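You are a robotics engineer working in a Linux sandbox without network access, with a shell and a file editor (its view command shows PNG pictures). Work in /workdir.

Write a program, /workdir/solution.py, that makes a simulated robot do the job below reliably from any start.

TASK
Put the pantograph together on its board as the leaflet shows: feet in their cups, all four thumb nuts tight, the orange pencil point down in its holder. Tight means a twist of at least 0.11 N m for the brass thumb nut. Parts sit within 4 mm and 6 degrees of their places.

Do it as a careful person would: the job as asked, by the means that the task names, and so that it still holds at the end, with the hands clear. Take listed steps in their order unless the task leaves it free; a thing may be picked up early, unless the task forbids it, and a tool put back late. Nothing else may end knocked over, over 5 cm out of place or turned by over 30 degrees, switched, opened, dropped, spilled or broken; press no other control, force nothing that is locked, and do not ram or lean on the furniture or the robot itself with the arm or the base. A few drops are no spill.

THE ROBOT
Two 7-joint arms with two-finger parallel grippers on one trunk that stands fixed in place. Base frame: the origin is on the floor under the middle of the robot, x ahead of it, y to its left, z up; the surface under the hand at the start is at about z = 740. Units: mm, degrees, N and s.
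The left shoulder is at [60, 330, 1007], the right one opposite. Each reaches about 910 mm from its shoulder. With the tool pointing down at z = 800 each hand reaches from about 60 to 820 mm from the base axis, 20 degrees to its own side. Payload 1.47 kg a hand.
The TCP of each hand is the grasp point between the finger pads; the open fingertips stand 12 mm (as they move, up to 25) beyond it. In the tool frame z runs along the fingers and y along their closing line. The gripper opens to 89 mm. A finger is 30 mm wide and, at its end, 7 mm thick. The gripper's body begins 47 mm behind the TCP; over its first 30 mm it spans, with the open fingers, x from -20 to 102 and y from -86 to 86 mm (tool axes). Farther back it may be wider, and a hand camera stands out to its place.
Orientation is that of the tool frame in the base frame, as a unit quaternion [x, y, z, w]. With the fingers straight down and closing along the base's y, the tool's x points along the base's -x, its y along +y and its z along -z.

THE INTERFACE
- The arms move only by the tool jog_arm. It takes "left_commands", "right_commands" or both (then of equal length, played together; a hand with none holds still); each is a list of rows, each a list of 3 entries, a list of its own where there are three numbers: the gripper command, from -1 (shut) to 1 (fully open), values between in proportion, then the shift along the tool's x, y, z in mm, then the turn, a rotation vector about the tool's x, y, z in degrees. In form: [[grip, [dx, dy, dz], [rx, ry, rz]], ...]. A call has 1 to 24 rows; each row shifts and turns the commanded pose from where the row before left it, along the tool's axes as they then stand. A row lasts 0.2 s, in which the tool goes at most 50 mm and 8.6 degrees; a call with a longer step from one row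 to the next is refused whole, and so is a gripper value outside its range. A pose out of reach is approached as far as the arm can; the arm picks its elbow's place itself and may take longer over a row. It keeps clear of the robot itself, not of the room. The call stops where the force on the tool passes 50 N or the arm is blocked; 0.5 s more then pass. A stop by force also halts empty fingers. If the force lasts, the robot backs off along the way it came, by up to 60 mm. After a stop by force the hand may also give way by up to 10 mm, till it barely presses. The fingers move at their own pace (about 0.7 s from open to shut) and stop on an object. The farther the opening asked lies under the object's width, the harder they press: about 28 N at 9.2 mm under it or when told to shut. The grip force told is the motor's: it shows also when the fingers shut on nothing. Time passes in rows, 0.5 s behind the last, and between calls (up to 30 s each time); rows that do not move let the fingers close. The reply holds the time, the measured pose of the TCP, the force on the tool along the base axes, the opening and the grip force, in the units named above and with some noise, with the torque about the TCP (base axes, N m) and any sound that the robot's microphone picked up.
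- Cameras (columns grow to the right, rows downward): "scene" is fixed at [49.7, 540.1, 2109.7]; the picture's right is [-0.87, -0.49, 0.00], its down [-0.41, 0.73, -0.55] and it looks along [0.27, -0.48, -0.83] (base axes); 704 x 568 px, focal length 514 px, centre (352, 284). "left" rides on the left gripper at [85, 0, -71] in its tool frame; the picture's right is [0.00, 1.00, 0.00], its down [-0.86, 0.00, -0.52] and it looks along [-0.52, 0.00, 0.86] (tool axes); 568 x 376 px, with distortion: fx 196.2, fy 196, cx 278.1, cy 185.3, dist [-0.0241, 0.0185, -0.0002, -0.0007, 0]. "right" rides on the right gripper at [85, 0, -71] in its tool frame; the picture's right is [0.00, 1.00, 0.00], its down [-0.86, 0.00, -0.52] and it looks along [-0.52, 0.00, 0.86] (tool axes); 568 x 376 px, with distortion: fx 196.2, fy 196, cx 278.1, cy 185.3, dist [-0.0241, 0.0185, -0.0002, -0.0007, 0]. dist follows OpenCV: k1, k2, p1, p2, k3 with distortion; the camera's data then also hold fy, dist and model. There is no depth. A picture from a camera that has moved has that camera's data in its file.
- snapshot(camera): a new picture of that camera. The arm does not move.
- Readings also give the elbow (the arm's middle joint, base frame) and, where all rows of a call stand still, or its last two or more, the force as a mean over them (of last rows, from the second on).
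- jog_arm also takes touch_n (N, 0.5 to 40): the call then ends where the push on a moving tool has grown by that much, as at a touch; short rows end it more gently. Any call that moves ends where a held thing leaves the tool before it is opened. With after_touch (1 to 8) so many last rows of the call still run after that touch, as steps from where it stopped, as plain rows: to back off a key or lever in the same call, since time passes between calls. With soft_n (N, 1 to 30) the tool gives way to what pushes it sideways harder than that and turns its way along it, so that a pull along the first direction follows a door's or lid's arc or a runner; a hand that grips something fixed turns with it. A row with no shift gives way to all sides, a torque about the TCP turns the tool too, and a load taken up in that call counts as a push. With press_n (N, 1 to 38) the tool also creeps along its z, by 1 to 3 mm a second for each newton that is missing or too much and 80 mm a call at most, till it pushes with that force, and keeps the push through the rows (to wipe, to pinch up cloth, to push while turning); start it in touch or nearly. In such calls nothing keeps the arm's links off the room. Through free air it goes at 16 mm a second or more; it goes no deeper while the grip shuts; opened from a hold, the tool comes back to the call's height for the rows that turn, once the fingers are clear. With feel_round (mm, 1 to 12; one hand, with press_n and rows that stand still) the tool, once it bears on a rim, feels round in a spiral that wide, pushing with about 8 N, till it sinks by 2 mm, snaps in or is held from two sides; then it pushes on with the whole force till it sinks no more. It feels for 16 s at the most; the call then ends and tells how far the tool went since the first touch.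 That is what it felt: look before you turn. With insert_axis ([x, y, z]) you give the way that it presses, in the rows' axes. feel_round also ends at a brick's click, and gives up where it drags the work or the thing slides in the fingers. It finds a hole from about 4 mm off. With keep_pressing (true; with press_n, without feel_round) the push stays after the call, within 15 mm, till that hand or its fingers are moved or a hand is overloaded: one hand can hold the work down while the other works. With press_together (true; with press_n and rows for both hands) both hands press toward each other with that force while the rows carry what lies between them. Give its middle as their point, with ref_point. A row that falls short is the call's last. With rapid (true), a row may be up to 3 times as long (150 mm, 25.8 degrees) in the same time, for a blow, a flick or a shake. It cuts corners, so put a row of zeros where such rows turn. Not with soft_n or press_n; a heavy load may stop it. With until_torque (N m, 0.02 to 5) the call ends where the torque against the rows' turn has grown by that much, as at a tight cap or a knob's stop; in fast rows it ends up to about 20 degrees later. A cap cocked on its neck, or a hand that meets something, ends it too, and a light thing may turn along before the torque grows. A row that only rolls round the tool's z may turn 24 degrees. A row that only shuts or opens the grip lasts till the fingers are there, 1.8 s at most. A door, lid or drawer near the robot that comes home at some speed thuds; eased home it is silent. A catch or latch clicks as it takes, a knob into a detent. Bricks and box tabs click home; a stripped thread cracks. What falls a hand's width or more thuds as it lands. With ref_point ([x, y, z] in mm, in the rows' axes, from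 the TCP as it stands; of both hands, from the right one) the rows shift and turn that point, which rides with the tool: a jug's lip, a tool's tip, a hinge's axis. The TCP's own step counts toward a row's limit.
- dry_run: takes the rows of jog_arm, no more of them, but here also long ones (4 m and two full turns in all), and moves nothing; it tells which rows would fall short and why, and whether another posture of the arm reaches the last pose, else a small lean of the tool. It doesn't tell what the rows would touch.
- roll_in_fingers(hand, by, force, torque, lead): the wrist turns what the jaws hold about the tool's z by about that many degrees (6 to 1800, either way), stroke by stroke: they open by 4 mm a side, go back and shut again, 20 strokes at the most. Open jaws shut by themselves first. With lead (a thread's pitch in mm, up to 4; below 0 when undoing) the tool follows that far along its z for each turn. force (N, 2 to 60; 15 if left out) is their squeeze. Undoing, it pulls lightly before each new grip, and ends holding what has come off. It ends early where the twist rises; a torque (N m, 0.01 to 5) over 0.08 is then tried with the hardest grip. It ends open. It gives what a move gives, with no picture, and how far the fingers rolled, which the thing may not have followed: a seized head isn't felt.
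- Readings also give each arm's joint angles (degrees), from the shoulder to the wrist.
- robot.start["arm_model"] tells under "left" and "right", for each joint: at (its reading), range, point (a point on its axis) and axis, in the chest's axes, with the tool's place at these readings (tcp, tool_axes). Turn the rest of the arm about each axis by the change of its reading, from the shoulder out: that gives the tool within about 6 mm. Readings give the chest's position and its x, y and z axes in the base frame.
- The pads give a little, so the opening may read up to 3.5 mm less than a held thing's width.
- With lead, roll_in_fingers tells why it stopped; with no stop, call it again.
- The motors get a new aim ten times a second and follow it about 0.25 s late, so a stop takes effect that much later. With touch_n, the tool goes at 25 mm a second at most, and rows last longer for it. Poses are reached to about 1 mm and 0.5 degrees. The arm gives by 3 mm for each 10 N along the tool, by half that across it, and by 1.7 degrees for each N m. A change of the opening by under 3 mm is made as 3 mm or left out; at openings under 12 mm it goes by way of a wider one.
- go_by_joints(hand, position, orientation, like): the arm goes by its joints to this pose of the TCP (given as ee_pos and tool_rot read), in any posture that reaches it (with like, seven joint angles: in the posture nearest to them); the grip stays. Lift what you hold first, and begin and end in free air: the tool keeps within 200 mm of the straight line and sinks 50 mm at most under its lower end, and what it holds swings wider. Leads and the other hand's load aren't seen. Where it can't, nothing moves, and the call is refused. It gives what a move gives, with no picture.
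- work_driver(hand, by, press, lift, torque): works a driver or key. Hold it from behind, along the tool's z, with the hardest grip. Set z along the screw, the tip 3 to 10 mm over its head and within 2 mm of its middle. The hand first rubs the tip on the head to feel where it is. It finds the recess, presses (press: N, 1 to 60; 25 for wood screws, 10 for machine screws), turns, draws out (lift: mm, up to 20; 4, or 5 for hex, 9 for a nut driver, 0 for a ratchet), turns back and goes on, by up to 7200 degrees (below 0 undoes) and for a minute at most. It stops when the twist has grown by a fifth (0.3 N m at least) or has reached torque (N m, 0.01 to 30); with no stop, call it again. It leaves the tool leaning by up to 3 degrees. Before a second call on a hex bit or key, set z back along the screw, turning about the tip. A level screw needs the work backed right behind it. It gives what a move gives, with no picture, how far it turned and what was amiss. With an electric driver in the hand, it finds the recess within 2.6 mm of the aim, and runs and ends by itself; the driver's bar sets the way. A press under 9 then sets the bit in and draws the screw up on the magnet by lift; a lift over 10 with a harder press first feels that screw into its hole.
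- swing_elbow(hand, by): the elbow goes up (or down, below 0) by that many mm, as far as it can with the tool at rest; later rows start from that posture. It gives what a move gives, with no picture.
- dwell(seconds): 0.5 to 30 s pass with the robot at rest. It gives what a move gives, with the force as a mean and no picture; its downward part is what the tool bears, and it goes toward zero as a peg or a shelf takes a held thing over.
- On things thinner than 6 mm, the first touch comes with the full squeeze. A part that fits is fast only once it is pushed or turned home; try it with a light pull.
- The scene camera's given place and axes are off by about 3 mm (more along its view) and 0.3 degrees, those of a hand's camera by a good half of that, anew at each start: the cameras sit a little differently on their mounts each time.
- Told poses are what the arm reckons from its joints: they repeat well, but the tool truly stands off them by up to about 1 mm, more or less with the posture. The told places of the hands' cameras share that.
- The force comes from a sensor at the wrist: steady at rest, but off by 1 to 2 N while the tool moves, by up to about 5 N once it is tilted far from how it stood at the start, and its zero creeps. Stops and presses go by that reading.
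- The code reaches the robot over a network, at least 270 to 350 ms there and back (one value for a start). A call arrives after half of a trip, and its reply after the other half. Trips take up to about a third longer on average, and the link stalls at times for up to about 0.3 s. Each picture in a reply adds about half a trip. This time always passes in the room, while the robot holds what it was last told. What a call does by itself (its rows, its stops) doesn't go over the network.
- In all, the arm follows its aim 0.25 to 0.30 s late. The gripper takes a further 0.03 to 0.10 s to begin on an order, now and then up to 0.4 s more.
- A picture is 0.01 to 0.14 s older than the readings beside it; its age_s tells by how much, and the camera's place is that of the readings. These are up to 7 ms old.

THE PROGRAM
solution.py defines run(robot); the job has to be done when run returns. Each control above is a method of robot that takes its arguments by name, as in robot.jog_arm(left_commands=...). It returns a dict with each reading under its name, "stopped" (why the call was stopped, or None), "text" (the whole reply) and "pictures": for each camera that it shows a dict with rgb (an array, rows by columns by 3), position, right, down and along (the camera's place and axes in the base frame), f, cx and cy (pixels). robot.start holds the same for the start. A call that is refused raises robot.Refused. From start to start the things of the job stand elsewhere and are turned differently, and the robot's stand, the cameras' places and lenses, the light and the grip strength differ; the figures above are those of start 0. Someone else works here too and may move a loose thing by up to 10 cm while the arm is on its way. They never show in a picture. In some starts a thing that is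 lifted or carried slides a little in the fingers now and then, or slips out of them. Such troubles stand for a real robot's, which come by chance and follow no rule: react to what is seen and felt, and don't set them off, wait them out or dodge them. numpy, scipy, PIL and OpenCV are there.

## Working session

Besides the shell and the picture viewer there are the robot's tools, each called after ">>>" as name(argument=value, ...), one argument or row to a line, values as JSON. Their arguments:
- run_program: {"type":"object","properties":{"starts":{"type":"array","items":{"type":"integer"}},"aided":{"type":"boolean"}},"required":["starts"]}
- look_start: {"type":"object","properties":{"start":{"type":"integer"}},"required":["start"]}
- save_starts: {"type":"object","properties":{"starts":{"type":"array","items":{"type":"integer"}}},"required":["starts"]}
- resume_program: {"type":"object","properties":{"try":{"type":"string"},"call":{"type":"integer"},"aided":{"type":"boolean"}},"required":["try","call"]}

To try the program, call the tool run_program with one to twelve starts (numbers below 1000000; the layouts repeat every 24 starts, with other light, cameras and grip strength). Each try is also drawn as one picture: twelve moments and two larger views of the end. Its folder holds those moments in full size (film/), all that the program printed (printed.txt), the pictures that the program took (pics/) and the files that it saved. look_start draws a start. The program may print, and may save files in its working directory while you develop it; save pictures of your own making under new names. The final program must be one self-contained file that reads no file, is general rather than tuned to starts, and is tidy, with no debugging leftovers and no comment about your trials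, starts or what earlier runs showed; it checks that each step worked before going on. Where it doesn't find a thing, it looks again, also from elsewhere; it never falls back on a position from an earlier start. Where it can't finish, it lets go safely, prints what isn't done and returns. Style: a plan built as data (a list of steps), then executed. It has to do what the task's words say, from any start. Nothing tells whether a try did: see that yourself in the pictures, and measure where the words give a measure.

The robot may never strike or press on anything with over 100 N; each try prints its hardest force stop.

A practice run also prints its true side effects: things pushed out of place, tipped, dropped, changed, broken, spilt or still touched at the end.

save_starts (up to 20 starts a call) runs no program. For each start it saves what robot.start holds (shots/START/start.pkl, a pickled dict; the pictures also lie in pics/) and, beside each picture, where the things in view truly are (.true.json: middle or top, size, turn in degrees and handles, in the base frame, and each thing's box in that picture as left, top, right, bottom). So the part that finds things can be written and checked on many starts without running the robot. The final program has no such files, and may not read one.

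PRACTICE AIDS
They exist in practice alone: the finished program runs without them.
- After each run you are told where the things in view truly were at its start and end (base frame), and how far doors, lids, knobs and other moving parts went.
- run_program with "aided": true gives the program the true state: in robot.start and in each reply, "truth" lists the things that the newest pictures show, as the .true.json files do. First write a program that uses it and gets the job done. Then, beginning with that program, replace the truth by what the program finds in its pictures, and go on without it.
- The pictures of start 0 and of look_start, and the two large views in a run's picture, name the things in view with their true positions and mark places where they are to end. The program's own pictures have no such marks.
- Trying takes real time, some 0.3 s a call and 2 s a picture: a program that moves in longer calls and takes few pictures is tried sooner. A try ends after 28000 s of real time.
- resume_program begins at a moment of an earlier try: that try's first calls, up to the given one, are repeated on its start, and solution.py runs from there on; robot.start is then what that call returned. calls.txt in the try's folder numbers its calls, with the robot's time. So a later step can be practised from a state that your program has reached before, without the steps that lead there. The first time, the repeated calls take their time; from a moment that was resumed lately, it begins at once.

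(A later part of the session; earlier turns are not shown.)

```bash
cd /workdir && ls && wc -l src/* && cat src/10_base.py src/15_shapes.py src/20_view.py
```

```text
__pycache__
build.sh
dbg.py
dev.py
ds.py
e1.py
e2.py
e3.py
e4.py
e5.py
e6.py
ed.py
geo.py
lg.sh
mont.py
pics
plan.sh
runs
shots
solution.py
src
src_026
st.py
st.sh
start0
t1.py
t10.py
t11.py
t12.py
t13.py
t14.py
t15.py
t16.py
t17.py
t2.py
t3.py
t4.py
t5.py
t6.py
t7.py
t8.py
t9.py
truth.py
v
x1.py
x2.py
x3.py
x4.py
x9.py
xlib.py
  164 src/10_base.py
  136 src/15_shapes.py
  227 src/20_view.py
  201 src/30_find.py
  188 src/35_plan.py
  185 src/40_arm.py
  349 src/50_bench.py
   80 src/60_bars.py
  150 src/70_nuts.py
   40 src/80_pencil.py
   50 src/90_plan.py
 1770 total
"""Assembles a pantograph on its board with two arms and their hand cameras."""
import collections
import copy
import functools
import itertools
import math

import cv2
import numpy as np
from scipy.spatial.transform import Rotation

UP = np.array([0.0, 0.0, 1.0])
TABLE = 740.0
SHOULDER = {"left": np.array([60.0, 330.0, 1007.0]), "right": np.array([60.0, -330.0, 1007.0])}
CAMERA_IN_TOOL = np.array([85.0, 0.0, -71.0])
CAMERA_TILT = 31.15
EASY_REACH = 622.0
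FULL_REACH = 638.0
SAFE_HEIGHT = 940.0
SIDE_LIMIT = 565.0


class Trouble(Exception):
    """A step did not work out."""


# ---------------------------------------------------------------- poses

def unit(v):
    v = np.asarray(v, float)
    return v / np.linalg.norm(v, axis=-1, keepdims=True)


def wrap(angle):
    return (angle + 180.0) % 360.0 - 180.0


def bearing(v):
    return math.degrees(math.atan2(v[1], v[0]))


def heading(angle):
    return np.array([math.cos(math.radians(angle)), math.sin(math.radians(angle)), 0.0])


def turn(vector):
    return Rotation.from_rotvec(np.asarray(vector, float), degrees=True).as_matrix()


def turn_of(matrix):
    return Rotation.from_matrix(matrix).as_rotvec(degrees=True)


def attitude(azimuth, lean=0.0, roll=0.0):
    """Tool axes with the camera toward `azimuth` and the fingers leaning that way from straight down."""
    return Rotation.from_euler("ZYX", [azimuth, -lean, roll + 180.0], degrees=True).as_matrix()


def angles_of(matrix):
    azimuth, pitch, roll = Rotation.from_matrix(matrix).as_euler("ZYX", degrees=True)
    return np.array([azimuth, -pitch, wrap(roll - 180.0)])


class Pose:
    """A rigid placement, or an array of them; `a @ b` chains two and `a(points)` maps points."""

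    def __init__(self, p=(0.0, 0.0, 0.0), R=None):
        self.p = np.array(p, float)
        self.R = np.eye(3) if R is None else np.array(R, float)

    def __call__(self, points):
        return np.asarray(points, float) @ self.R.swapaxes(-1, -2) + (self.p if self.p.ndim == 1 else self.p[..., None, :])

    def __matmul__(self, other):
        return Pose((self.R @ other.p[..., None])[..., 0] + self.p, self.R @ other.R)

    def __getitem__(self, index):
        return Pose(self.p[index], self.R[index])

    def inverse(self):
        back = self.R.swapaxes(-1, -2)
        return Pose(-(back @ self.p[..., None])[..., 0], back)

    def shifted(self, shift):
        return Pose(self.p + shift, self.R)

    def raised(self, height):
        return self.shifted(UP * height)

    def turned(self, vector, about):
        Q = turn(vector)
        return Pose(about + Q @ (self.p - about), Q @ self.R)

    @property
    def yaw(self):
        return bearing(self.R[:, 0])

    @property
    def tilt(self):
        return math.degrees(math.acos(np.clip(self.R[2, 2], -1.0, 1.0)))


def stack(poses):
    return Pose([pose.p for pose in poses], [pose.R for pose in poses])


def spun(vector):
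    return Pose(R=turn(vector))


def flat(x, y, z, yaw=0.0):
    return Pose((x, y, z), turn(UP * yaw))


def dot(a, b):
    return np.sum(a * b, -1)


def posture(side, tool):
    """Shoulder-to-wrist distance and the three wrist angles of tool poses, with the elbow up."""
    axis = tool.R[..., 2]
    flange = tool.p - 247.0 * axis - SHOULDER[side]
    forearm = unit(flange)
    for _ in range(6):
        offset = unit(forearm - dot(forearm, axis)[..., None] * axis + 1e-6)
        wrist = flange - 76.0 * offset
        span = np.linalg.norm(wrist, axis=-1)
        corner = np.arccos(np.clip((351.2 ** 2 + span ** 2 - 297.7 ** 2) / (702.4 * span), -1.0, 1.0))
        slope = (np.arcsin(wrist[..., 2] / span) - corner - math.radians(12.75))[..., None]
        level = unit(wrist * [1.0, 1.0, 0.0])
        forearm = level * np.cos(slope) + UP * np.sin(slope)
    under = level * np.sin(slope) - UP * np.cos(slope)
    twist = np.degrees(np.arctan2(dot(axis, np.cross(forearm, under)), dot(axis, under)))
    bend = np.degrees(np.arccos(np.clip(dot(forearm, axis), -1.0, 1.0)))
    spin = np.degrees(np.arctan2(-dot(offset, tool.R[..., 1]), dot(offset, tool.R[..., 0])))
    return span, twist, bend, spin


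def sideways(tool):
    """How far out to the side the wrist stands, where a wall may be."""
    return abs(tool.p[..., 1] - 247.0 * tool.R[..., 1, 2])


def strain(side, tool):
    """0 for an easy tool pose, growing toward the arm's limits, infinite beyond them."""
    span, twist, bend, spin = posture(side, tool)
    possible = (260.0 < span) & (span < FULL_REACH) & (abs(twist) < 85.0) & (15.0 < bend) & (bend < 150.0) & (abs(spin) < 155.0)
    excess = np.maximum(0.0, [(span - 600.0) / 15.0, (25.0 - bend) / 6.0, (abs(spin) - 110.0) / 30.0, (abs(twist) - 45.0) / 20.0,
                              (sideways(tool) - 510.0) / 25.0])
    return np.where(possible & (sideways(tool) < SIDE_LIMIT), np.sum(excess ** 2, 0), np.inf)


def eased(side, tool, limit=EASY_REACH, least_bend=15.0):
    """The pose, drawn in or set more upright as far as the arm needs to keep clear of its limits."""
    inward = unit((SHOULDER[side] - tool.p) * [1.0, 1.0, 0.0])
    for _ in range(100):
        span, twist, bend, _ = posture(side, tool)
        if bend < least_bend or abs(twist) > 85.0:
            tool = Pose(tool.p, attitude(*(angles_of(tool.R) * [1.0, 0.95, 0.95])))
        elif span > limit or sideways(tool) > SIDE_LIMIT:
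            tool = tool.shifted(inward * 4.0)
        else:
            break
    return tool


# ---------------------------------------------------------------- shapes

def ring(radius, z, x=0.0, count=32):
    angle = np.arange(count) * 2 * np.pi / count
    return np.stack([x + radius * np.cos(angle), radius * np.sin(angle), np.full(count, float(z))], 1)


def lathe(*profile, x=0.0):
    return np.vstack([ring(radius, z, x) for radius, z in profile])


def box(xs, ys, zs):
    return np.array([[x, y, z] for x in xs for y in ys for z in zs], float)


def skin(spans, spacing):
    """Points all over the faces of a box."""
    points = box(*(np.linspace(low, high, math.ceil((high - low) / spacing) + 1) for low, high in spans))
    return points[np.any(np.isclose(points, np.min(spans, 1)) | np.isclose(points, np.max(spans, 1)), 1)]


def slab(half):
    """A bar's body: 20 wide, 6 thick, with rounded corners and bevelled edges."""
    corner = ring(1.0, 0.0)
    middles = np.sign(corner + [1e-6, 1e-6, 0.0]) * [half - 8.5, 1.5, 0.0]
    return np.vstack([middles + corner * r + UP * z for r, z in ((7.7, -3), (8.5, -2.2), (8.5, 2.2), (7.7, 3))])


class Piece:
    """A convex piece of a thing, or a round hole in it, and the tone that sets it off in a picture."""

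    def __init__(self, points, tone, hole=False):
        self.points, self.tone, self.hole = np.asarray(points, float), tone, hole
        self.low, self.high = self.points[:, 2].min(), self.points[:, 2].max()


def stud(x):
    return Piece(lathe((2.9, 3), (2.9, 20.2), (2.2, 21), x=x), "other")


def foot(x):
    return Piece(lathe((6.5, -3), (10, -13), (10, -16), (9, -17), x=x), "black")


def bore(x, radius=3.5, top=3.0):
    return Piece(ring(radius, top, x), "other", hole=True)


def cup(x, y, inner, outer):
    at = np.array([x, y, 0.0])
    return [Piece(lathe((outer, 0), (outer, 3)) + at, "black"),
            Piece(lathe((inner, 3), (inner, 0)) + at, "white", hole=True)]


class Kind:
    """What a thing looks like: pieces to fit it by, and further ones that only take up room."""

    def __init__(self, name, fitted, others=(), half=0.0):
        self.name, self.fitted, self.half, self.tone = name, list(fitted), half, fitted[0].tone
        self.solids = [piece for piece in self.fitted + list(others) if not piece.hole]
        self.corners = np.vstack([piece.points for piece in self.solids])
        self.points = np.vstack([skin(np.stack([piece.points.min(0), piece.points.max(0)], 1), 12.0) for piece in self.solids])


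PIVOT = np.array([-165.0, -62.0, 0.0])
RISING, FALLING = 110.0 * heading(48.0), 110.0 * heading(-48.0)
RED_JOINT, APEX = PIVOT + RISING, PIVOT + 2 * RISING
TRACER, BLUE_JOINT = RED_JOINT + FALLING, APEX + FALLING
BOARD_TOP, TRAY_TOP = TABLE + 12.0, TABLE + 9.0

RED = Kind("red bar", [Piece(slab(122), "red"), bore(-110), stud(0), stud(110), foot(0), foot(110)], half=122)
GREEN = Kind("green bar", [Piece(slab(67), "green"), stud(-55), stud(55), foot(55)],
             [Piece(lathe((4, -3), (4, -17), x=-55), "other")], 67)
BLUE = Kind("blue bar", [Piece(slab(122), "blue"), bore(-110), bore(0), Piece(lathe((8, 3), (8, 17), x=110), "black"),
                         Piece(lathe((8, -3), (8, -23), x=110), "black")], half=122)
YELLOW = Kind("yellow bar", [Piece(slab(67), "yellow"), bore(-55), bore(55)], half=67)
NUT = Kind("thumb nut", [Piece(lathe((11.5, 6), (12, 5.5), (12, -5.5), (11.5, -6)), "brass"),
                         Piece(lathe((7, -6), (7, -10)), "brass"), bore(0, 3.3, 6), bore(0, 3.3, -10)])
PENCIL = Kind("pencil", [Piece(lathe((5, 105), (5, 16)), "reddish")], [Piece(lathe((5, 16), (0.5, 0)), "other")])
HOLDER = Kind("pencil holder", [Piece(lathe((8, 0), (8, 40)), "black")])
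SHEET = Kind("board's plate", [Piece(box((-190, 190), (-125, 125), (-12, 0)), "white")])
BOARD = Kind("board", cup(*TRACER[:2], 4.6, 8.2) + cup(*APEX[:2], 10.6, 14.2) + cup(*BLUE_JOINT[:2], 10.6, 14.2)
             + [Piece(lathe((12, 0), (12, 14)) + PIVOT, "black"), Piece(lathe((3, 14), (3, 28), (2, 29)) + PIVOT, "black")],
             [SHEET.fitted[0]])
PLANK = Piece(box((-140, 140), (-90, 90), (-9, 0)), "wood")
SOCKET = Kind("pencil stand", [Piece(box((-11, 11), (49, 71), (0, 42)), "wood")])
STAND_TRAY = Kind("side board", [PLANK], SOCKET.solids)
RACK_TRAY = Kind("side board", [PLANK],
                 [Piece(box((x - 5, x + 5), (y - 17, y + 17), (0, 21)), "wood") for x, y in ((-72, 60), (72, 60), (-38, 0), (38, 0))]
                 + [Piece(lathe((3, 0), (3, 7)) + [x, -60, 0], "other") for x in (-90, -30, 30, 90)])


class Thing:
    """A thing of the job and where it was last seen."""

    def __init__(self, kind, pose=None):
        self.kind, self.pose = kind, pose


def finger_tip(opening):
    """How far the fingertips stand beyond the TCP at this opening."""
    return float(np.interp(opening, [0, 10, 24, 32, 50, 70, 89], [24.5, 25, 25.1, 24.7, 22.9, 19, 12.3]))


def finger_boxes(opening):
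    """Pad, backing and knuckle of the finger on the tool's +y side, each as its x, y and z spans."""
    y, tip = opening / 2.0, finger_tip(opening)
    return [((-15, 15), (y, y + 7), (tip - 40, tip)),
            ((-10, 10), (y + 7, y + 14), (tip - 40, tip - 10)),
            ((-15, 15), (y, y + 18), (-47, tip - 38))]


def hand_boxes(opening):
    """The whole hand as boxes in the tool frame: first the six of the fingers, then the rest."""
    y, tip = opening / 2.0, finger_tip(opening)
    one_side = finger_boxes(opening) + [((-9, 9), (y, min(y + 51, 89)), (-90, tip - 54))]
    return [(xs, (sign * ys[0], sign * ys[1])[::sign], zs) for xs, ys, zs in one_side for sign in (1, -1)] + [
        ((-24, 24), (-53, 53), (-80, -45)), ((-38, 38), (-53, 53), (-150, -80)), ((-45, 45), (-45, 57), (-290, -150)),
        ((-55, -20), (-18, 18), (-120, -78)), ((70, 113), (-22, 22), (-102, -62)), ((38, 88), (-10, 10), (-128, -88))]


@functools.lru_cache(None)
def hand_points(opening):
    """Points on the fingers, and points on the rest of the hand."""
    boxes = hand_boxes(opening)
    return np.vstack([skin(spans, 6.0) for spans in boxes[:6]]), np.vstack([skin(spans, 15.0) for spans in boxes[6:]])


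def inside(points, boxes, margin):
    """For each set of points, whether any of them lies in one of the boxes."""
    hit = np.zeros(points.shape[:-2], bool)
    for spans in np.array(boxes, float):
        hit |= np.all((points > spans[:, 0] - margin) & (points < spans[:, 1] + margin), -1).any(-1)
    return hit


# ---------------------------------------------------------------- pictures

def ramp(value, low, high):
    return np.clip((value - low) / (high - low), 0.0, 1.0).astype(np.float32)


def tone_map(rgb, tone):
    """For each pixel, how much it looks like that material, from 0 to 1."""
    r, g, b = np.moveaxis(cv2.GaussianBlur(rgb, (0, 0), 0.7), -1, 0)
    if tone == "red":
        return ramp((r - g - abs(g - b)) / (r + 15), 0.05, 0.55)
    if tone == "green":
        return ramp((g - np.maximum(r, b)) / (g + 15), 0.05, 0.35)
    if tone == "blue":
        return ramp((b - np.maximum(r, g)) / (b + 15), 0.2, 0.42)
    if tone in ("brass", "yellow"):
        gold = ramp((g - b - 2 * np.maximum(0, g - 1.1 * r) - 2 * np.maximum(0, 0.55 * r - g)) / (g + 12), 0.28, 0.55)
        return gold if tone == "brass" else gold * ramp((g - b) / (r + 3), 0.55, 0.7)
    if tone == "reddish":
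        return ramp((r - g) / (r + 5), 0.25, 0.45)
    if tone == "orange":
        return ramp((r - g) / (r + 5), 0.35, 0.52) * ramp((g - b) / (r + 5), 0.08, 0.2)
    if tone == "wood":
        return ramp((r - b) / (r + 15), 0.08, 0.22)
    brightest = np.maximum(np.maximum(r, g), b)
    around = cv2.blur(cv2.dilate(brightest, np.ones((25, 25), np.uint8)), (25, 25))
    dark = 1.0 - ramp(brightest / (around + 1.0), 0.22, 0.55)
    if tone == "black":
        return dark
    colour = (brightest - np.minimum(np.minimum(r, g), b)) / (brightest + 15)
    return (1.0 - dark) * (1.0 - ramp(colour, 0.1, 0.2))


def within(hull, pixels):
    sides = np.roll(hull, -1, 0) - hull
    cross = sides[:, 0] * (pixels[:, 1:] - hull[:, 1]) - sides[:, 1] * (pixels[:, :1] - hull[:, 0])
    return np.all(cross >= 0, 1) | np.all(cross <= 0, 1)


class View:
    """One picture of a hand camera, with the place it was taken from."""

    def __init__(self, picture, tool, opening, mount=Pose()):
        rgb = np.asarray(picture["rgb"], np.float32)
        grey = np.median(rgb[-18:-3, 230:330].reshape(-1, 3), 0) + 1.0
        self.rgb = rgb * (grey[1] / grey)
        axes = np.array([picture["right"], picture["down"], picture["along"]], float).T
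        self.pose = Pose(tool(CAMERA_IN_TOOL), Rotation.from_matrix(axes).as_matrix()) @ mount
        self.focal = np.array([picture["f"], picture.get("fy", picture["f"])], float)
        self.centre = np.array([picture["cx"], picture["cy"]], float)
        self.dist = np.array(picture.get("dist", np.zeros(5)), float)
        self.tool, self.tones = tool, {}
        self.free = np.zeros(rgb.shape[:2], np.float32)
        self.free[3:-3, 3:-3] = 1.0
        y, tip = opening / 2.0, finger_tip(opening)
        link = np.vstack([box((-15, 15), (y, y + 18), (tip - 42,)), box((-15, 15), (y, y + 58), (-52,))])
        for corners in [box(*spans) for spans in finger_boxes(opening)] + [link]:
            self.cover(tool(corners))
            self.cover(tool(corners * [1, -1, 1]))
        self.cover(tool(box((-20, 20), (-62, 62), (-44, -68))))

    def normalised(self, points, pose=None):
        pose = pose or self.pose
        q = (np.asarray(points, float) - pose.p) @ pose.R
        return q[..., :2] / np.maximum(q[..., 2:], 1.0)

    def project(self, points, pose=None):
        n = self.normalised(points, pose)
        x, y = n[..., 0], n[..., 1]
        k1, k2, p1, p2, k3 = self.dist
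        r2 = np.minimum(x * x + y * y, 3.6)
        gain = 1.0 + r2 * (k1 + r2 * (k2 + r2 * k3))
        near = np.clip(n, -2.0, 2.0)
        across = 2 * near[..., 0] * near[..., 1]
        u = x * gain + p1 * across + p2 * (r2 + 2 * near[..., 0] ** 2)
        v = y * gain + p2 * across + p1 * (r2 + 2 * near[..., 1] ** 2)
        return np.clip(np.stack([u, v], -1) * self.focal + self.centre, -9000.0, 9000.0)

    def sample(self, pixels, image):
        pixels = np.asarray(pixels, np.float32)
        return cv2.remap(image, pixels[..., 0], pixels[..., 1], cv2.INTER_LINEAR)

    def at(self, points, image):
        return self.sample(self.project(points)[None], image)[0]

    def tone(self, name):
        if name not in self.tones:
            self.tones[name] = tone_map(self.rgb, name)
        return self.tones[name]

    def paint(self, image, points, value, margin=0):
        hull = cv2.convexHull(np.round(self.project(points)).astype(np.int32))
        cv2.fillConvexPoly(image, hull, value)
        if margin:
            cv2.polylines(image, [hull], True, value, 2 * margin)

    def cover(self, points, margin=3):
        """Leaves out the part of the picture that these points span."""
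        self.paint(self.free, points, 0.0, margin)

    def without(self, things):
        """The picture with these things left out."""
        view = copy.copy(self)
        view.free = self.free.copy()
        for thing in things:
            for piece in thing.kind.solids if thing.pose else ():
                view.cover(thing.pose(piece.points), 2)
        return view

    def from_tool(self):
        """The picture as placed in the tool's frame."""
        view = copy.copy(self)
        view.pose = self.tool.inverse() @ self.pose
        return view

    def silhouette(self, points):
        """Points all round the outline of a convex piece."""
        order = cv2.convexHull(self.normalised(points).astype(np.float32) * 200, returnPoints=False)[:, 0]
        corners = points[np.append(order, order[0])]
        way = np.append(0.0, np.cumsum(np.linalg.norm(np.diff(self.project(corners), axis=0), axis=1)))
        count = int(np.clip(way[-1] / 2.0, 16, 300))
        marks = np.arange(count) * way[-1] / count
        return np.stack([np.interp(marks, way, corners[:, k]) for k in range(3)], 1)

    def outlines(self, kind, pose):
        """For each piece, the visible points of its outline, their pixels and their outward directions."""
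        eye = pose.inverse()(self.pose.p)
        hulls = [(other, cv2.convexHull(self.project(pose(other.points)).astype(np.float32))[:, 0]) for other in kind.solids]
        for piece in kind.fitted:
            if piece.hole:
                points = piece.points[:32]
                middle = points.mean(0)
                if np.sign(middle[2]) * unit(eye - middle)[2] < 0.4:
                    continue
                wall_seen = np.sum((points - middle) * (eye - points), 1) < 0
                points = pose(np.where(wall_seen[:, None], piece.points[-32:], points))
            else:
                points = self.silhouette(pose(piece.points))
            pixels = self.project(points)
            normals = unit(np.roll(pixels, -1, 0) - np.roll(pixels, 1, 0) + 1e-9)[:, ::-1] * [1.0, -1.0]
            normals *= np.sign(np.sum(normals * (pixels - pixels.mean(0))))
            seen = self.sample(pixels[None], self.free)[0] > 0.99
            if piece.tone == "brass" and abs(unit(eye)[2]) > 0.89:      # seen this flat, its wall mirrors the ground
                seen &= abs(pose.inverse()(points)[:, 2] - (piece.high if eye[2] > 0 else piece.low)) < 1.2
            for other, hull in hulls if seen.sum() >= 4 else ():
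                in_front = (eye[2] > piece.high <= other.low + 0.01) or (eye[2] < piece.low >= other.high - 0.01)
                if other is not piece and (in_front or other.tone == piece.tone and not piece.hole):
                    seen &= ~within(hull, pixels + 1.5 * normals)
            if seen.sum() >= 4:
                yield piece, points[seen], pixels[seen], normals[seen]

    def edges(self, piece, ground, pixels, normals, reach):
        """Where along the normals the picture shows a piece's edge, in pixels, and how clearly."""
        steps = np.arange(-reach - 3.0, reach + 3.01, 0.5)
        lines = pixels[:, None] + steps[None, :, None] * normals[:, None]
        colour = self.sample(lines, self.rgb)
        if piece.tone == "other":
            usual = self.sample(lines[:, -4:], self.tone(ground)) > 0.5
            usual = np.median(colour[:, -4:][usual] if usual.any() else colour[:, -1], 0)
            tone = ramp(np.linalg.norm(colour - usual, axis=-1) / (np.linalg.norm(usual) + 15), 0.12, 0.45)
        else:
            tone = self.sample(lines, self.tone(piece.tone))
        fall = (tone[:, 3:-9] - tone[:, 9:-3]) * self.sample(lines, self.free)[:, 9:-3]
        best = np.argmax(fall * (1.0 - 0.3 * (steps[6:-6] / reach) ** 2), 1)
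        rows = np.arange(len(best))
        mix = np.array([[1.0, 0.5, 0.2], [-1.0, 0.5, 0.2], [0.0, -1.0, 0.2]], np.float32)
        offset = steps[6:-6][best]
        for _ in range(2):
            across = offset[:, None] + np.arange(-2.5, 2.51, 0.5)
            window = self.sample(pixels[:, None] + across[..., None] * normals[:, None], self.rgb) @ mix
            outside = window[:, -2:].mean(1)
            contrast = window[:, :2].mean(1) - outside
            share = np.einsum("nsc,nc->ns", window - outside[:, None], contrast) / (np.sum(contrast ** 2, 1)[:, None] + 1.0)
            offset = offset + np.clip(0.5 * np.clip(share[:, 1:-1], 0.0, 1.0).sum(1) - 2.25, -0.8, 0.8)
        return pixels + normals * offset[:, None], np.clip(fall[rows, best], 0.0, 1.0)


def nudged(pose, change):
    return pose @ Pose(change[:3], turn(change[3:6]))


def fit(kind, pose, views, slack, reaches=(6, 4, 2, 1.5), mount=None):
    """Lays a model's outlines on the pictures; gives the pose and the share of them that is borne out.

    `slack` is how far each of the six freedoms may be expected to be off, in the thing's own axes.
    With `mount`, the slack of the camera on its mount, that is fitted too and given as a third result.
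    """
    slack = np.concatenate([slack, np.full(6, 1e-4) if mount is None else mount, [0.25]]).astype(float)
    free = np.flatnonzero(slack > 1e-3)
    change, support = np.zeros(13), 0.0
    cameras = [view.pose for view in views]
    for reach in reaches:
        now = nudged(pose, change)
        found = []
        for view, camera in zip(views, cameras):
            parts = [(now.inverse()(points), normals, *view.edges(piece, kind.tone, pixels, normals, reach),
                      np.full(len(points), float(not piece.hole and piece.tone != "other")))
                     for piece, points, pixels, normals in view.outlines(kind, now)]
            if parts:
                found.append((view, camera, *map(np.concatenate, zip(*parts))))
        if not found:
            break
        strength = np.concatenate([item[5] for item in found])
        weight = np.where(strength > 0.25, strength, 0.0)

        def misses(change):
            placed, seat = nudged(pose, change), nudged(Pose(), change[6:12])
            return np.concatenate([np.sum((view.project(placed(points), camera @ seat) - goal) * normals, 1) + swells * change[12]
                                   for view, camera, points, normals, goal, _, swells in found])

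        miss = misses(change)
        slope = np.stack([(misses(change + np.eye(13)[i] * 0.02) - miss) / 0.02 for i in free], 1)
        step = np.zeros(len(free))
        for scale in np.geomspace(reach, max(0.5, reach / 4.0), 5):
            trust = weight / (1.0 + ((miss + slope @ step) / scale) ** 2) ** 2
            prior = 1.0 / slack[free] ** 2
            step = -np.linalg.solve(slope.T * trust @ slope + np.diag(prior), slope.T * trust @ miss + prior * change[free])
        change[free] += step
        support = float(np.mean(np.minimum(1.0, 1.5 * weight) * np.exp(-(misses(change) / 1.2) ** 2)))
        support *= min(1.0, len(weight) / 24.0)
        for view, camera in zip(views, cameras):
            view.pose = nudged(camera, change[6:12])
    if mount is None:
        return nudged(pose, change), support
    return nudged(pose, change), support, nudged(Pose(), change[6:12])
```

```bash
cd /workdir && cat src/35_plan.py
```

```text
# ---------------------------------------------------------------- choosing grips

class Relief:
    """The heights of everything on the table: as they are, grown sideways by three margins, and shrunk."""

    ORIGIN, STEP = FIELD[0, 0], 1.5

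    def __init__(self, things, backdrop):
        self.top = cv2.resize(backdrop, None, fx=CELL / self.STEP, fy=CELL / self.STEP)
        solids = [thing.pose(piece.points) for thing in things for piece in thing.kind.solids]
        for points in sorted(solids, key=lambda points: points[:, 2].max()):
            hull = cv2.convexHull(np.round((points[:, :2] - self.ORIGIN) / self.STEP * 8).astype(np.int32))
            cv2.fillConvexPoly(self.top, hull, float(points[:, 2].max()), shift=3)
        self.tight, self.easy, self.wide = (cv2.dilate(self.top, disc(size)) for size in (3, 9, 21))
        self.firm = cv2.erode(self.top, disc(13))

    def height(self, points, layer):
        cells = np.rint((points[..., :2] - self.ORIGIN) / self.STEP).astype(int)
        return layer[np.clip(cells[..., 1], 0, layer.shape[0] - 1), np.clip(cells[..., 0], 0, layer.shape[1] - 1)]

    def gap(self, poses, points, layer):
        """For each pose, how far the lowest of the points it carries stands above that layer."""
        gaps = [np.zeros(0)]
        for first in range(0, len(poses.p), 200):
            placed = poses[first:first + 200](points)
            gaps.append(np.min(placed[..., 2] - self.height(placed, layer), -1))
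        return np.concatenate(gaps)

    def crowding(self, tools, opening):
        """How tight it is for a hand to come down to each of these poses; infinite where it cannot."""
        cost = np.zeros(len(tools.p))
        fingers, rest = hand_points(round(opening))
        for points, layer, need, price in ((fingers, self.tight, 1.2, np.inf), (rest, self.easy, 4.0, np.inf),
                                           (fingers, self.easy, 1.2, 2.0), (rest, self.wide, 12.0, 1.5)):
            left = np.isfinite(cost)
            cost[left] += np.where(self.gap(tools[left], points, layer) < need, price, 0.0)
        return cost


def awkwardness(side, tools, openings, relief=None, lift=35.0):
    """The cost of working at each of these tool poses; without a relief, that of the reach alone."""
    cost = np.where(tools.R[..., 2, 2] < -0.3, 1.5 * (1.0 + tools.R[..., 2, 2]), np.inf)
    for height, share in ((0.0, 1.0), (lift, 0.3)):
        left = np.isfinite(cost)
        cost[left] += share * strain(side, tools[left].raised(height))
    for opening in np.unique(openings) if relief else ():
        left = np.isfinite(cost) & (openings == opening)
        cost[left] += relief.crowding(tools[left], opening)
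    return cost


class Grips:
    """The ways of holding a kind of thing, as tool poses in its frame, and of putting it down for a new grip.

    `twins` are the turns about its z that leave it looking the same. Each of `rests` holds the turn
    in which it is let go, the turn in which it then comes to lie, and a price. `lift` takes it out of its seat.
    """

    def __init__(self, kind, ways, twins, play, rests, lift=24.0):
        tools, widths, prices = zip(*ways)
        tools, widths = stack(tools), np.array(widths, float)
        fits = ~inside(tools.inverse()(kind.points), hand_boxes(widths.max() + play)[6:], 3.0)
        self.tools, self.widths, self.prices = tools[fits], widths[fits], np.array(prices)[fits]
        self.family = np.unique(np.round(self.tools.R.reshape(-1, 9), 2) + 0.0, axis=0, return_inverse=True)[1].ravel()
        self.kind, self.openings, self.rests, self.lift = kind, self.widths + play, rests, lift
        self.twins = stack([spun(UP * angle) for angle in twins])

    def costs(self, side, pose, relief, among=slice(None)):
        """For each grip its least cost on the thing lying so, and the tool pose that gives it."""
        tools = (pose @ self.twins)[:, None] @ self.tools[among]
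        cost = awkwardness(side, tools, self.openings[among], relief, self.lift + 11.0)
        best = cost.argmin(0), np.arange(cost.shape[1])
        return cost[best], tools[best]

    def shortlist(self, cost):
        """The cheapest possible grip of each slant."""
        order = np.argsort(cost)[:np.isfinite(cost).sum()]
        return order[np.unique(self.family[order], return_index=True)[1]]

    def lying(self, places, vector):
        """The thing turned so and resting on each of these places."""
        R = turn(vector)
        middle = R @ (self.kind.corners.max(0) + self.kind.corners.min(0)) / 2.0
        return places @ Pose((-middle[0], -middle[1], -(self.kind.corners @ R[2]).min()), R)

    def free_places(self, relief, vector):
        """Level places with room for the thing to lie in that turn, and a price for being near an edge."""
        spots = np.array(list(itertools.product(np.arange(530.0, 860.0, 12.0), np.arange(-420.0, 481.0, 20.0), [0.0])))
        spots[:, 2] = relief.height(spots, relief.top)
        spots = spots[(spots[:, 2] > TABLE - 0.1) & (spots[:, 2] < BOARD_TOP + 0.1)]
        yaws = stack([spun(UP * yaw) for yaw in range(0, 360, 10)])
        places = Pose(np.repeat(spots, len(yaws.p), 0), np.tile(yaws.R, (len(spots), 1, 1)))
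        body = self.lying(Pose(), vector)(self.kind.corners)
        footing = body[body[:, 2] < 1.5] * [1, 1, 0]
        footing = footing[np.unique(np.argmax(footing @ ring(1.0, 0.0, count=8).T, 0))]
        for layer in (relief.firm, relief.easy):
            places = places[np.all(abs(relief.height(places(footing), layer) - places.p[:, 2:]) < 0.5, 1)]
        places = places[relief.gap(places, self.lying(Pose(), vector)(self.kind.points), relief.easy) > -3.0]
        around = ring(26.0, 0.0, count=8)[:, None] + footing
        return places, 2.0 * np.mean(abs(relief.height(places(around.reshape(-1, 3)), relief.top) - places.p[:, 2:]) > 0.5, 1)

    def cheapest(self, costs, poses, relief):
        """For each pose of the thing: the least cost with one of the grips priced in `costs`, its hand and its number."""
        best = np.full(len(poses.p), np.inf), np.full(len(poses.p), "right"), np.zeros(len(poses.p), int)
        for side, cost in costs.items():
            some = self.shortlist(cost)
            if len(some):
                total = cost[some] + awkwardness(side, poses[:, None] @ self.tools[some], self.openings[some], relief)
                better = total.min(1) < best[0]
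                for old, new in zip(best, (total.min(1), np.full(len(better), side), some[total.argmin(1)])):
                    old[better] = new[better]
        return best

    def relay(self, relief, picks, wanted):
        """The best place to put the thing down on the way: cost, hand, grip and the pose to let go in."""
        best = (np.inf, None, None, None)
        for released, settled, price in self.rests:
            if price >= best[0]:
                continue
            tools = self.lying(Pose(), released) @ self.tools
            clear = tools(box((-15, 15), (0,), (finger_tip(22.0),)))[..., 2].min(1) > 1.3
            puts = {side: np.where(clear & (tools.R[:, 2, 2] < -0.3), cost + self.prices, np.inf) for side, cost in picks.items()}
            if not any(np.isfinite(cost).any() for cost in puts.values()):
                continue
            tools = self.lying(Pose(), settled) @ self.tools
            clear = tools(box((-15, 15), (0,), (finger_tip(22.0),)))[..., 2].min(1) > 1.3
            takes = {side: np.where(clear, cost, np.inf) for side, cost in wanted.items()}
            places, total = self.free_places(relief, settled)
            edges = total + np.linalg.norm(places.p - [640.0, 0.0, TABLE], axis=1) / 300.0
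            for keep, detail in ((1500, None), (60, relief)):
                chosen = np.argsort(total if detail else edges)[:keep]
                places, edges = places[chosen], edges[chosen]
                first, sides, grips = self.cheapest(puts, self.lying(places, released), detail)
                twins = self.twins[::max(1, len(self.twins.p) // 4)]
                second = np.min([self.cheapest(takes, self.lying(places, settled) @ twins[k], detail)[0] for k in range(len(twins.p))], 0)
                total = price + edges + first + np.minimum(second, 60.0)
            if len(total) and total.min() < best[0]:
                k = total.argmin()
                best = (total[k], str(sides[k]), grips[k], self.lying(places[k], released))
        return best


def pinch(point, R, across, deep):
    """The tool pose that has a point that far across its pads and that far behind the fingertips."""
    return Pose(point - R @ [across, 0.0, finger_tip(22.0) - deep], R)


def bar_grips(kind, best_place, bulges, pitch=0.0):
    ways = []
    for place, way, lean in itertools.product(np.arange(24.0 - kind.half, kind.half - 23.0, 8.0), (0, 180), range(-20, 56, 5)):
        R, slant = attitude(way, lean), math.radians(abs(lean))
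        for roll, width, depth in ((0, 20, 9), (0, 20, 5), (0, 20, 1.5), (180, 20, 9), (180, 20, 2), (90, 6, 6), (-90, 6, 6)):
            covered = min(30.0, (depth + 2.0) * 2.0 / max(math.sin(2.0 * slant), 0.01))
            if covered > (6.0 if kind is YELLOW else 12.0) and all(abs(place - x) > 30.0 for x in bulges) and (roll == 0 or lean % 10 == 0):
                tip = np.array([place, 0.0, 15.0 * math.sin(slant) - depth])
                price = ((place - best_place) / 55.0) ** 2 + (30.0 - covered) / 12.0 + 2.0 * (depth < 3) + ((lean - 15) / 35.0) ** 2
                ways.append((spun([roll, 0, 0]) @ pinch(tip, R, 0.0, 0.0), width, price))
    upright = (0.0, pitch, 0.0)
    rests = [(upright, upright, 0.0)] + [((roll, pitch, 0.0), upright, abs(roll) / 3.0) for roll in (18, -18, 24, -24)]
    rests += [((roll * 1.25, 0.0, 0.0), (roll, 0.0, 0.0), 10.0) for roll in (100, -100)]
    return Grips(kind, ways, (0, 180) if kind is YELLOW else (0,), 14.0, rests)


def pencil_grips():
    ways = [(pinch(UP * height, attitude(0, lean), 0.0, deep), 10, (lean / 50.0) ** 2 + 1.0 + (92.0 - height) / 30.0 - deep / 12.0)
            for height, lean, deep in itertools.product((92, 75, 60), range(-110, 111, 10), (12, 7, 3))]
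    ways += [(pinch(UP * height, attitude(0, lean), math.copysign(across, lean), 2.5), 10, 3.0 + (lean / 50.0) ** 2)
             for height, lean, across in itertools.product((88, 70), range(-70, 71, 10), (8.0, 12.0))]
    return Grips(PENCIL, ways, range(0, 360, 15), 14.0, [((0, way, 0), (0, way, 0), 0.0) for way in (90, -90)], 48.0)


def nut_grips():
    ways = []
    for lean, across, deep in itertools.product(range(-180, 180, 5), (-11, -8, -4, 0, 4, 8, 11), (2, 4.5, 7, 10)):
        tool = pinch(np.zeros(3), attitude(0, lean), across, deep)
        line = tool.inverse()(np.linspace(-5.5, 5.5, 12)[:, None] * UP)
        covered = np.mean((abs(line[:, 0]) < 14.0) & (line[:, 2] < finger_tip(24.0) - 1.0))
        if covered > 0.55:
            ways.append((tool, 24, 5.0 * (1.0 - covered) + (across / 12.0) ** 2 + 2.0 / deep))
    rests = [((0, tilt, 0), (0, 0, 0), (tilt / 10.0) ** 2) for tilt in (0, 10, -10, 20, -20)]
    rests += [((0, tilt * 1.1, 0), (0, tilt, 0), 10.0) for tilt in (90, -90)]
    return Grips(NUT, ways, range(0, 360, 15), 10.0, rests)


GRIPS = {RED: bar_grips(RED, 0.0, (0, 110)), GREEN: bar_grips(GREEN, 0.0, (55,)), BLUE: bar_grips(BLUE, -45.0, (110,), -4.9),
         YELLOW: bar_grips(YELLOW, 0.0, ()), PENCIL: pencil_grips(), NUT: nut_grips()}
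```

```bash
cd /workdir && cat src/40_arm.py
```

```text
# ---------------------------------------------------------------- moving

def pad_way(tool):
    """The way out of a grip: as near to straight up as the plane of the pads allows."""
    return unit(UP - tool.R[:, 1] * tool.R[2, 1])


def search_pattern(forward, spacing):
    """Level offsets to try one after the other: first none, and farthest along that way, in which the camera judges worst."""
    forward = unit(forward * [1.0, 1.0, 0.0])
    steps = ((0, 0), (-1, 0), (1, 0), (0, -1), (0, 1), (-2, 0), (2, 0), (-1, 1), (1, -1), (1, 1), (-1, -1))
    return [spacing * (along * forward + aside * np.cross(UP, forward)) for along, aside in steps]


class Arm:
    """One arm: turns wanted poses into rows and keeps its newest readings."""

    def __init__(self, robot, side):
        self.robot, self.side = robot, side
        self.asked, self.mount = 89.0, Pose()
        self.read(robot.start)
        self.aim = self.tool

    def read(self, reply):
        side = self.side
        self.reply = reply
        self.tool = Pose(reply[side + "_ee_pos"], Rotation.from_quat(reply[side + "_tool_rot"]).as_matrix())
        self.force = np.array(reply[side + "_force"], float)
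        self.torque = np.array(reply[side + "_ft_torque"], float)
        self.opening = float(reply[side + "_grip_width"])
        self.joints = np.array(reply[side + "_joint angles"], float)

    def row(self, start, end):
        step = start.inverse() @ end
        return [float(np.clip(self.asked / 44.5 - 1.0, -1.0, 1.0)), step.p.tolist(), turn_of(step.R).tolist()]

    def send(self, rows, end, **options):
        """Plays rows that lead to `end`; tells whether they all ran."""
        self.read(self.robot.jog_arm(**{self.side + "_commands": rows}, **options))
        self.aim = end
        self.resync()
        return not self.reply["stopped"]

    def follow(self, poses, **options):
        for first in range(0, len(poses), 24):
            batch = [self.aim] + poses[first:first + 24]
            if not self.send([self.row(a, b) for a, b in zip(batch, batch[1:])], batch[-1], **options):
                return False
        return True

    def line(self, start, goal, step=40.0):
        """Poses on the straight way, turning the way round that the wrist allows."""
        first = angles_of(start.R)
        change = wrap(angles_of(goal.R) - first)
        if abs(change[0]) > 40.0:
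            outward = [bearing(pose.p - SHOULDER[self.side]) for pose in (start, goal)]
            spins = [wrap(angles_of(pose.R)[0] - way) for pose, way in zip((start, goal), outward)]
            change[0] = spins[1] - spins[0] + outward[1] - outward[0]
        count = max(1, math.ceil(np.linalg.norm(goal.p - start.p) / step), math.ceil(np.abs(change).sum() / 8.4))
        return [Pose(start.p + (goal.p - start.p) * i / count, attitude(*(first + change * i / count)))
                for i in range(1, count + 1)]

    def move(self, goal, step=40.0, **options):
        return self.follow(self.line(self.aim, goal, step), **options)

    def travel(self, goal, relief, load=()):
        """Goes up, across and down to a pose, as low as the hand and the points it carries allow."""
        points = np.vstack([*hand_points(round(self.opening)), *load])
        least_bend = min(30.0, *posture(self.side, stack([self.aim, goal]))[2]) - 1.0
        height = min(self.aim.p[2], goal.p[2])
        for _ in range(8):
            up, over = (pose.raised(max(0.0, height - pose.p[2])) for pose in (self.aim, goal))
            across = [eased(self.side, pose, FULL_REACH, least_bend) for pose in [up] + self.line(up, over, 30.0)]
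            lack = 12.0 - relief.gap(stack(across), points, relief.wide).min()
            if lack < 0.0 or height > 1000.0:
                break
            height += lack + 3.0
        poses = [self.aim]
        for pose in self.line(self.aim, across[0], 20.0) + across + self.line(across[-1], goal, 20.0):
            if np.linalg.norm(pose.p - poses[-1].p) > 0.01 or np.abs(pose.R - poses[-1].R).max() > 1e-4:
                poses += self.line(poses[-1], pose, 48.0)
        twisted = np.cumsum(abs(np.diff(posture(self.side, stack(poses + [goal]))[1])))
        for stretch in np.unique(twisted // 45.0):
            part = [pose for pose, twist in zip(poses[1:] + [goal], twisted) if twist // 45.0 == stretch]
            if not self.follow(part) or self.correct(part[-1], 3.0) > 6.0:
                raise Trouble(f"the {self.side} hand did not get to {np.round(goal.p)}: {self.reply['stopped'] or 'out of reach'}")
            self.tidy()

    def jump(self, goal):
        """Goes by the joints, high over the table, into the posture with the elbow on top."""
        mirror = 1.0 if self.side == "right" else -1.0
        _, twist, bend, spin = posture(self.side, goal)
        like = [mirror * bearing(goal.p - SHOULDER[self.side]), 15.0, 0.0, 110.0, mirror * twist, bend, mirror * spin]
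        self.read(self.robot.go_by_joints(hand=self.side, position=goal.p.tolist(), like=[float(angle) for angle in like],
                                          orientation=Rotation.from_matrix(goal.R).as_quat().tolist()))
        self.aim = goal
        self.resync()

    def resync(self):
        if self.reply["stopped"] or np.linalg.norm(self.tool.p - self.aim.p) > 6.0:
            self.aim = self.tool

    def tidy(self):
        """Brings the elbow back on top: rows let it drift, until the shoulder runs out of travel."""
        aim = self.aim
        if 28.0 < abs(self.joints[2]) < 75.0 and self.joints[1] > 12.0:
            self.robot.swing_elbow(hand=self.side, by=250.0)
            self.rest()
            self.correct(aim, 2.0)
        elif abs(self.joints[2]) > 28.0:
            self.move(eased(self.side, aim.raised(max(0.0, SAFE_HEIGHT - aim.p[2]))))
            self.jump(self.aim)
            self.move(aim, 25.0)

    def correct(self, goal, within, tries=1):
        """Makes up for what the measured pose lacks of the goal; gives the distance that is left."""
        for _ in range(tries):
            if max(np.linalg.norm(goal.p - self.tool.p), 1.4 * np.linalg.norm(turn_of(goal.R @ self.tool.R.T))) < within:
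                break
            self.aim = self.tool
            self.follow(self.line(self.aim, goal, 8.0) + [goal] * 3)
        return np.linalg.norm(goal.p - self.tool.p)

    def settle(self, goal, within=0.25, tries=4):
        self.follow(self.line(self.aim, goal, 8.0) + [goal] * 3)
        self.correct(goal, within, tries)

    def lower(self, height, force=3.0):
        """Goes gently down to that height, on past what only rubs; gives the height at which the hand ends."""
        for _ in range(5):
            before = self.tool.p[2]
            if self.move(self.aim.raised(height - self.aim.p[2]), 1.5, touch_n=force) or before - self.tool.p[2] < 1.0:
                break
        return self.tool.p[2]

    def insert(self, goal, depth, spacing):
        """Comes down on a pose at the bottom of a fit that deep, trying round about; tells whether it got in."""
        for offset in search_pattern(goal.R[:, 0], spacing):
            self.settle(goal.shifted(offset).raised(depth + 3.0))
            left = self.lower(goal.p[2] - 2.5, 4.0) - goal.p[2]
            note("insert", offset, left, self.tool.p - goal.p, self.force)
            if left < 0.6 * depth:
                return True
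            self.move(self.aim.raised(depth + 4.0 - left), 4.0)
        return False

    def swing_back(self, goal, held):
        """Goes back to a pose by turning about the upright axis of what stands between the fingers."""
        now, then = self.aim @ held, goal @ held
        angle = (then.yaw - now.yaw + 20.0) % 360.0 - 20.0
        self.follow([now.shifted((then.p - now.p) * share) @ spun(UP * angle * share) @ held.inverse()
                     for share in np.linspace(0.0, 1.0, math.ceil(abs(angle) / 8.01) + 1)[1:]] + [goal])
        self.tidy()
        self.correct(goal, 1.1)

    def grip(self, opening):
        self.asked = opening
        self.send([self.row(self.aim, self.aim)], self.aim)
        return self.opening

    def withdraw(self, opening):
        self.grip(opening)
        self.move(self.aim.shifted(30.0 * pad_way(self.tool)), 10.0, touch_n=8.0)

    def rest(self):
        self.read(self.robot.dwell(seconds=0.5))

    def look(self):
        self.rest()
        return View(self.robot.snapshot(camera=self.side)["pictures"][self.side], self.tool, self.opening, self.mount)

    def facing(self, point, distance, swing, high, lean=0.0):
        """A tool pose that has the point `high` degrees above the middle of the picture, from about that far.

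        The hand is spun by `swing` from having its camera outward, and leans outward as far as the reach asks.
        """
        for lean in np.arange(lean, lean + 31.0, 5.0):
            R = attitude(bearing(point - SHOULDER[self.side]), lean) @ turn(-UP * swing)
            sight = R @ turn([0.0, high - CAMERA_TILT, 0.0]) @ UP
            tool = Pose(point - sight * distance - R @ CAMERA_IN_TOOL, R)
            if posture(self.side, tool)[0] < EASY_REACH:
                break
        return eased(self.side, tool)
```

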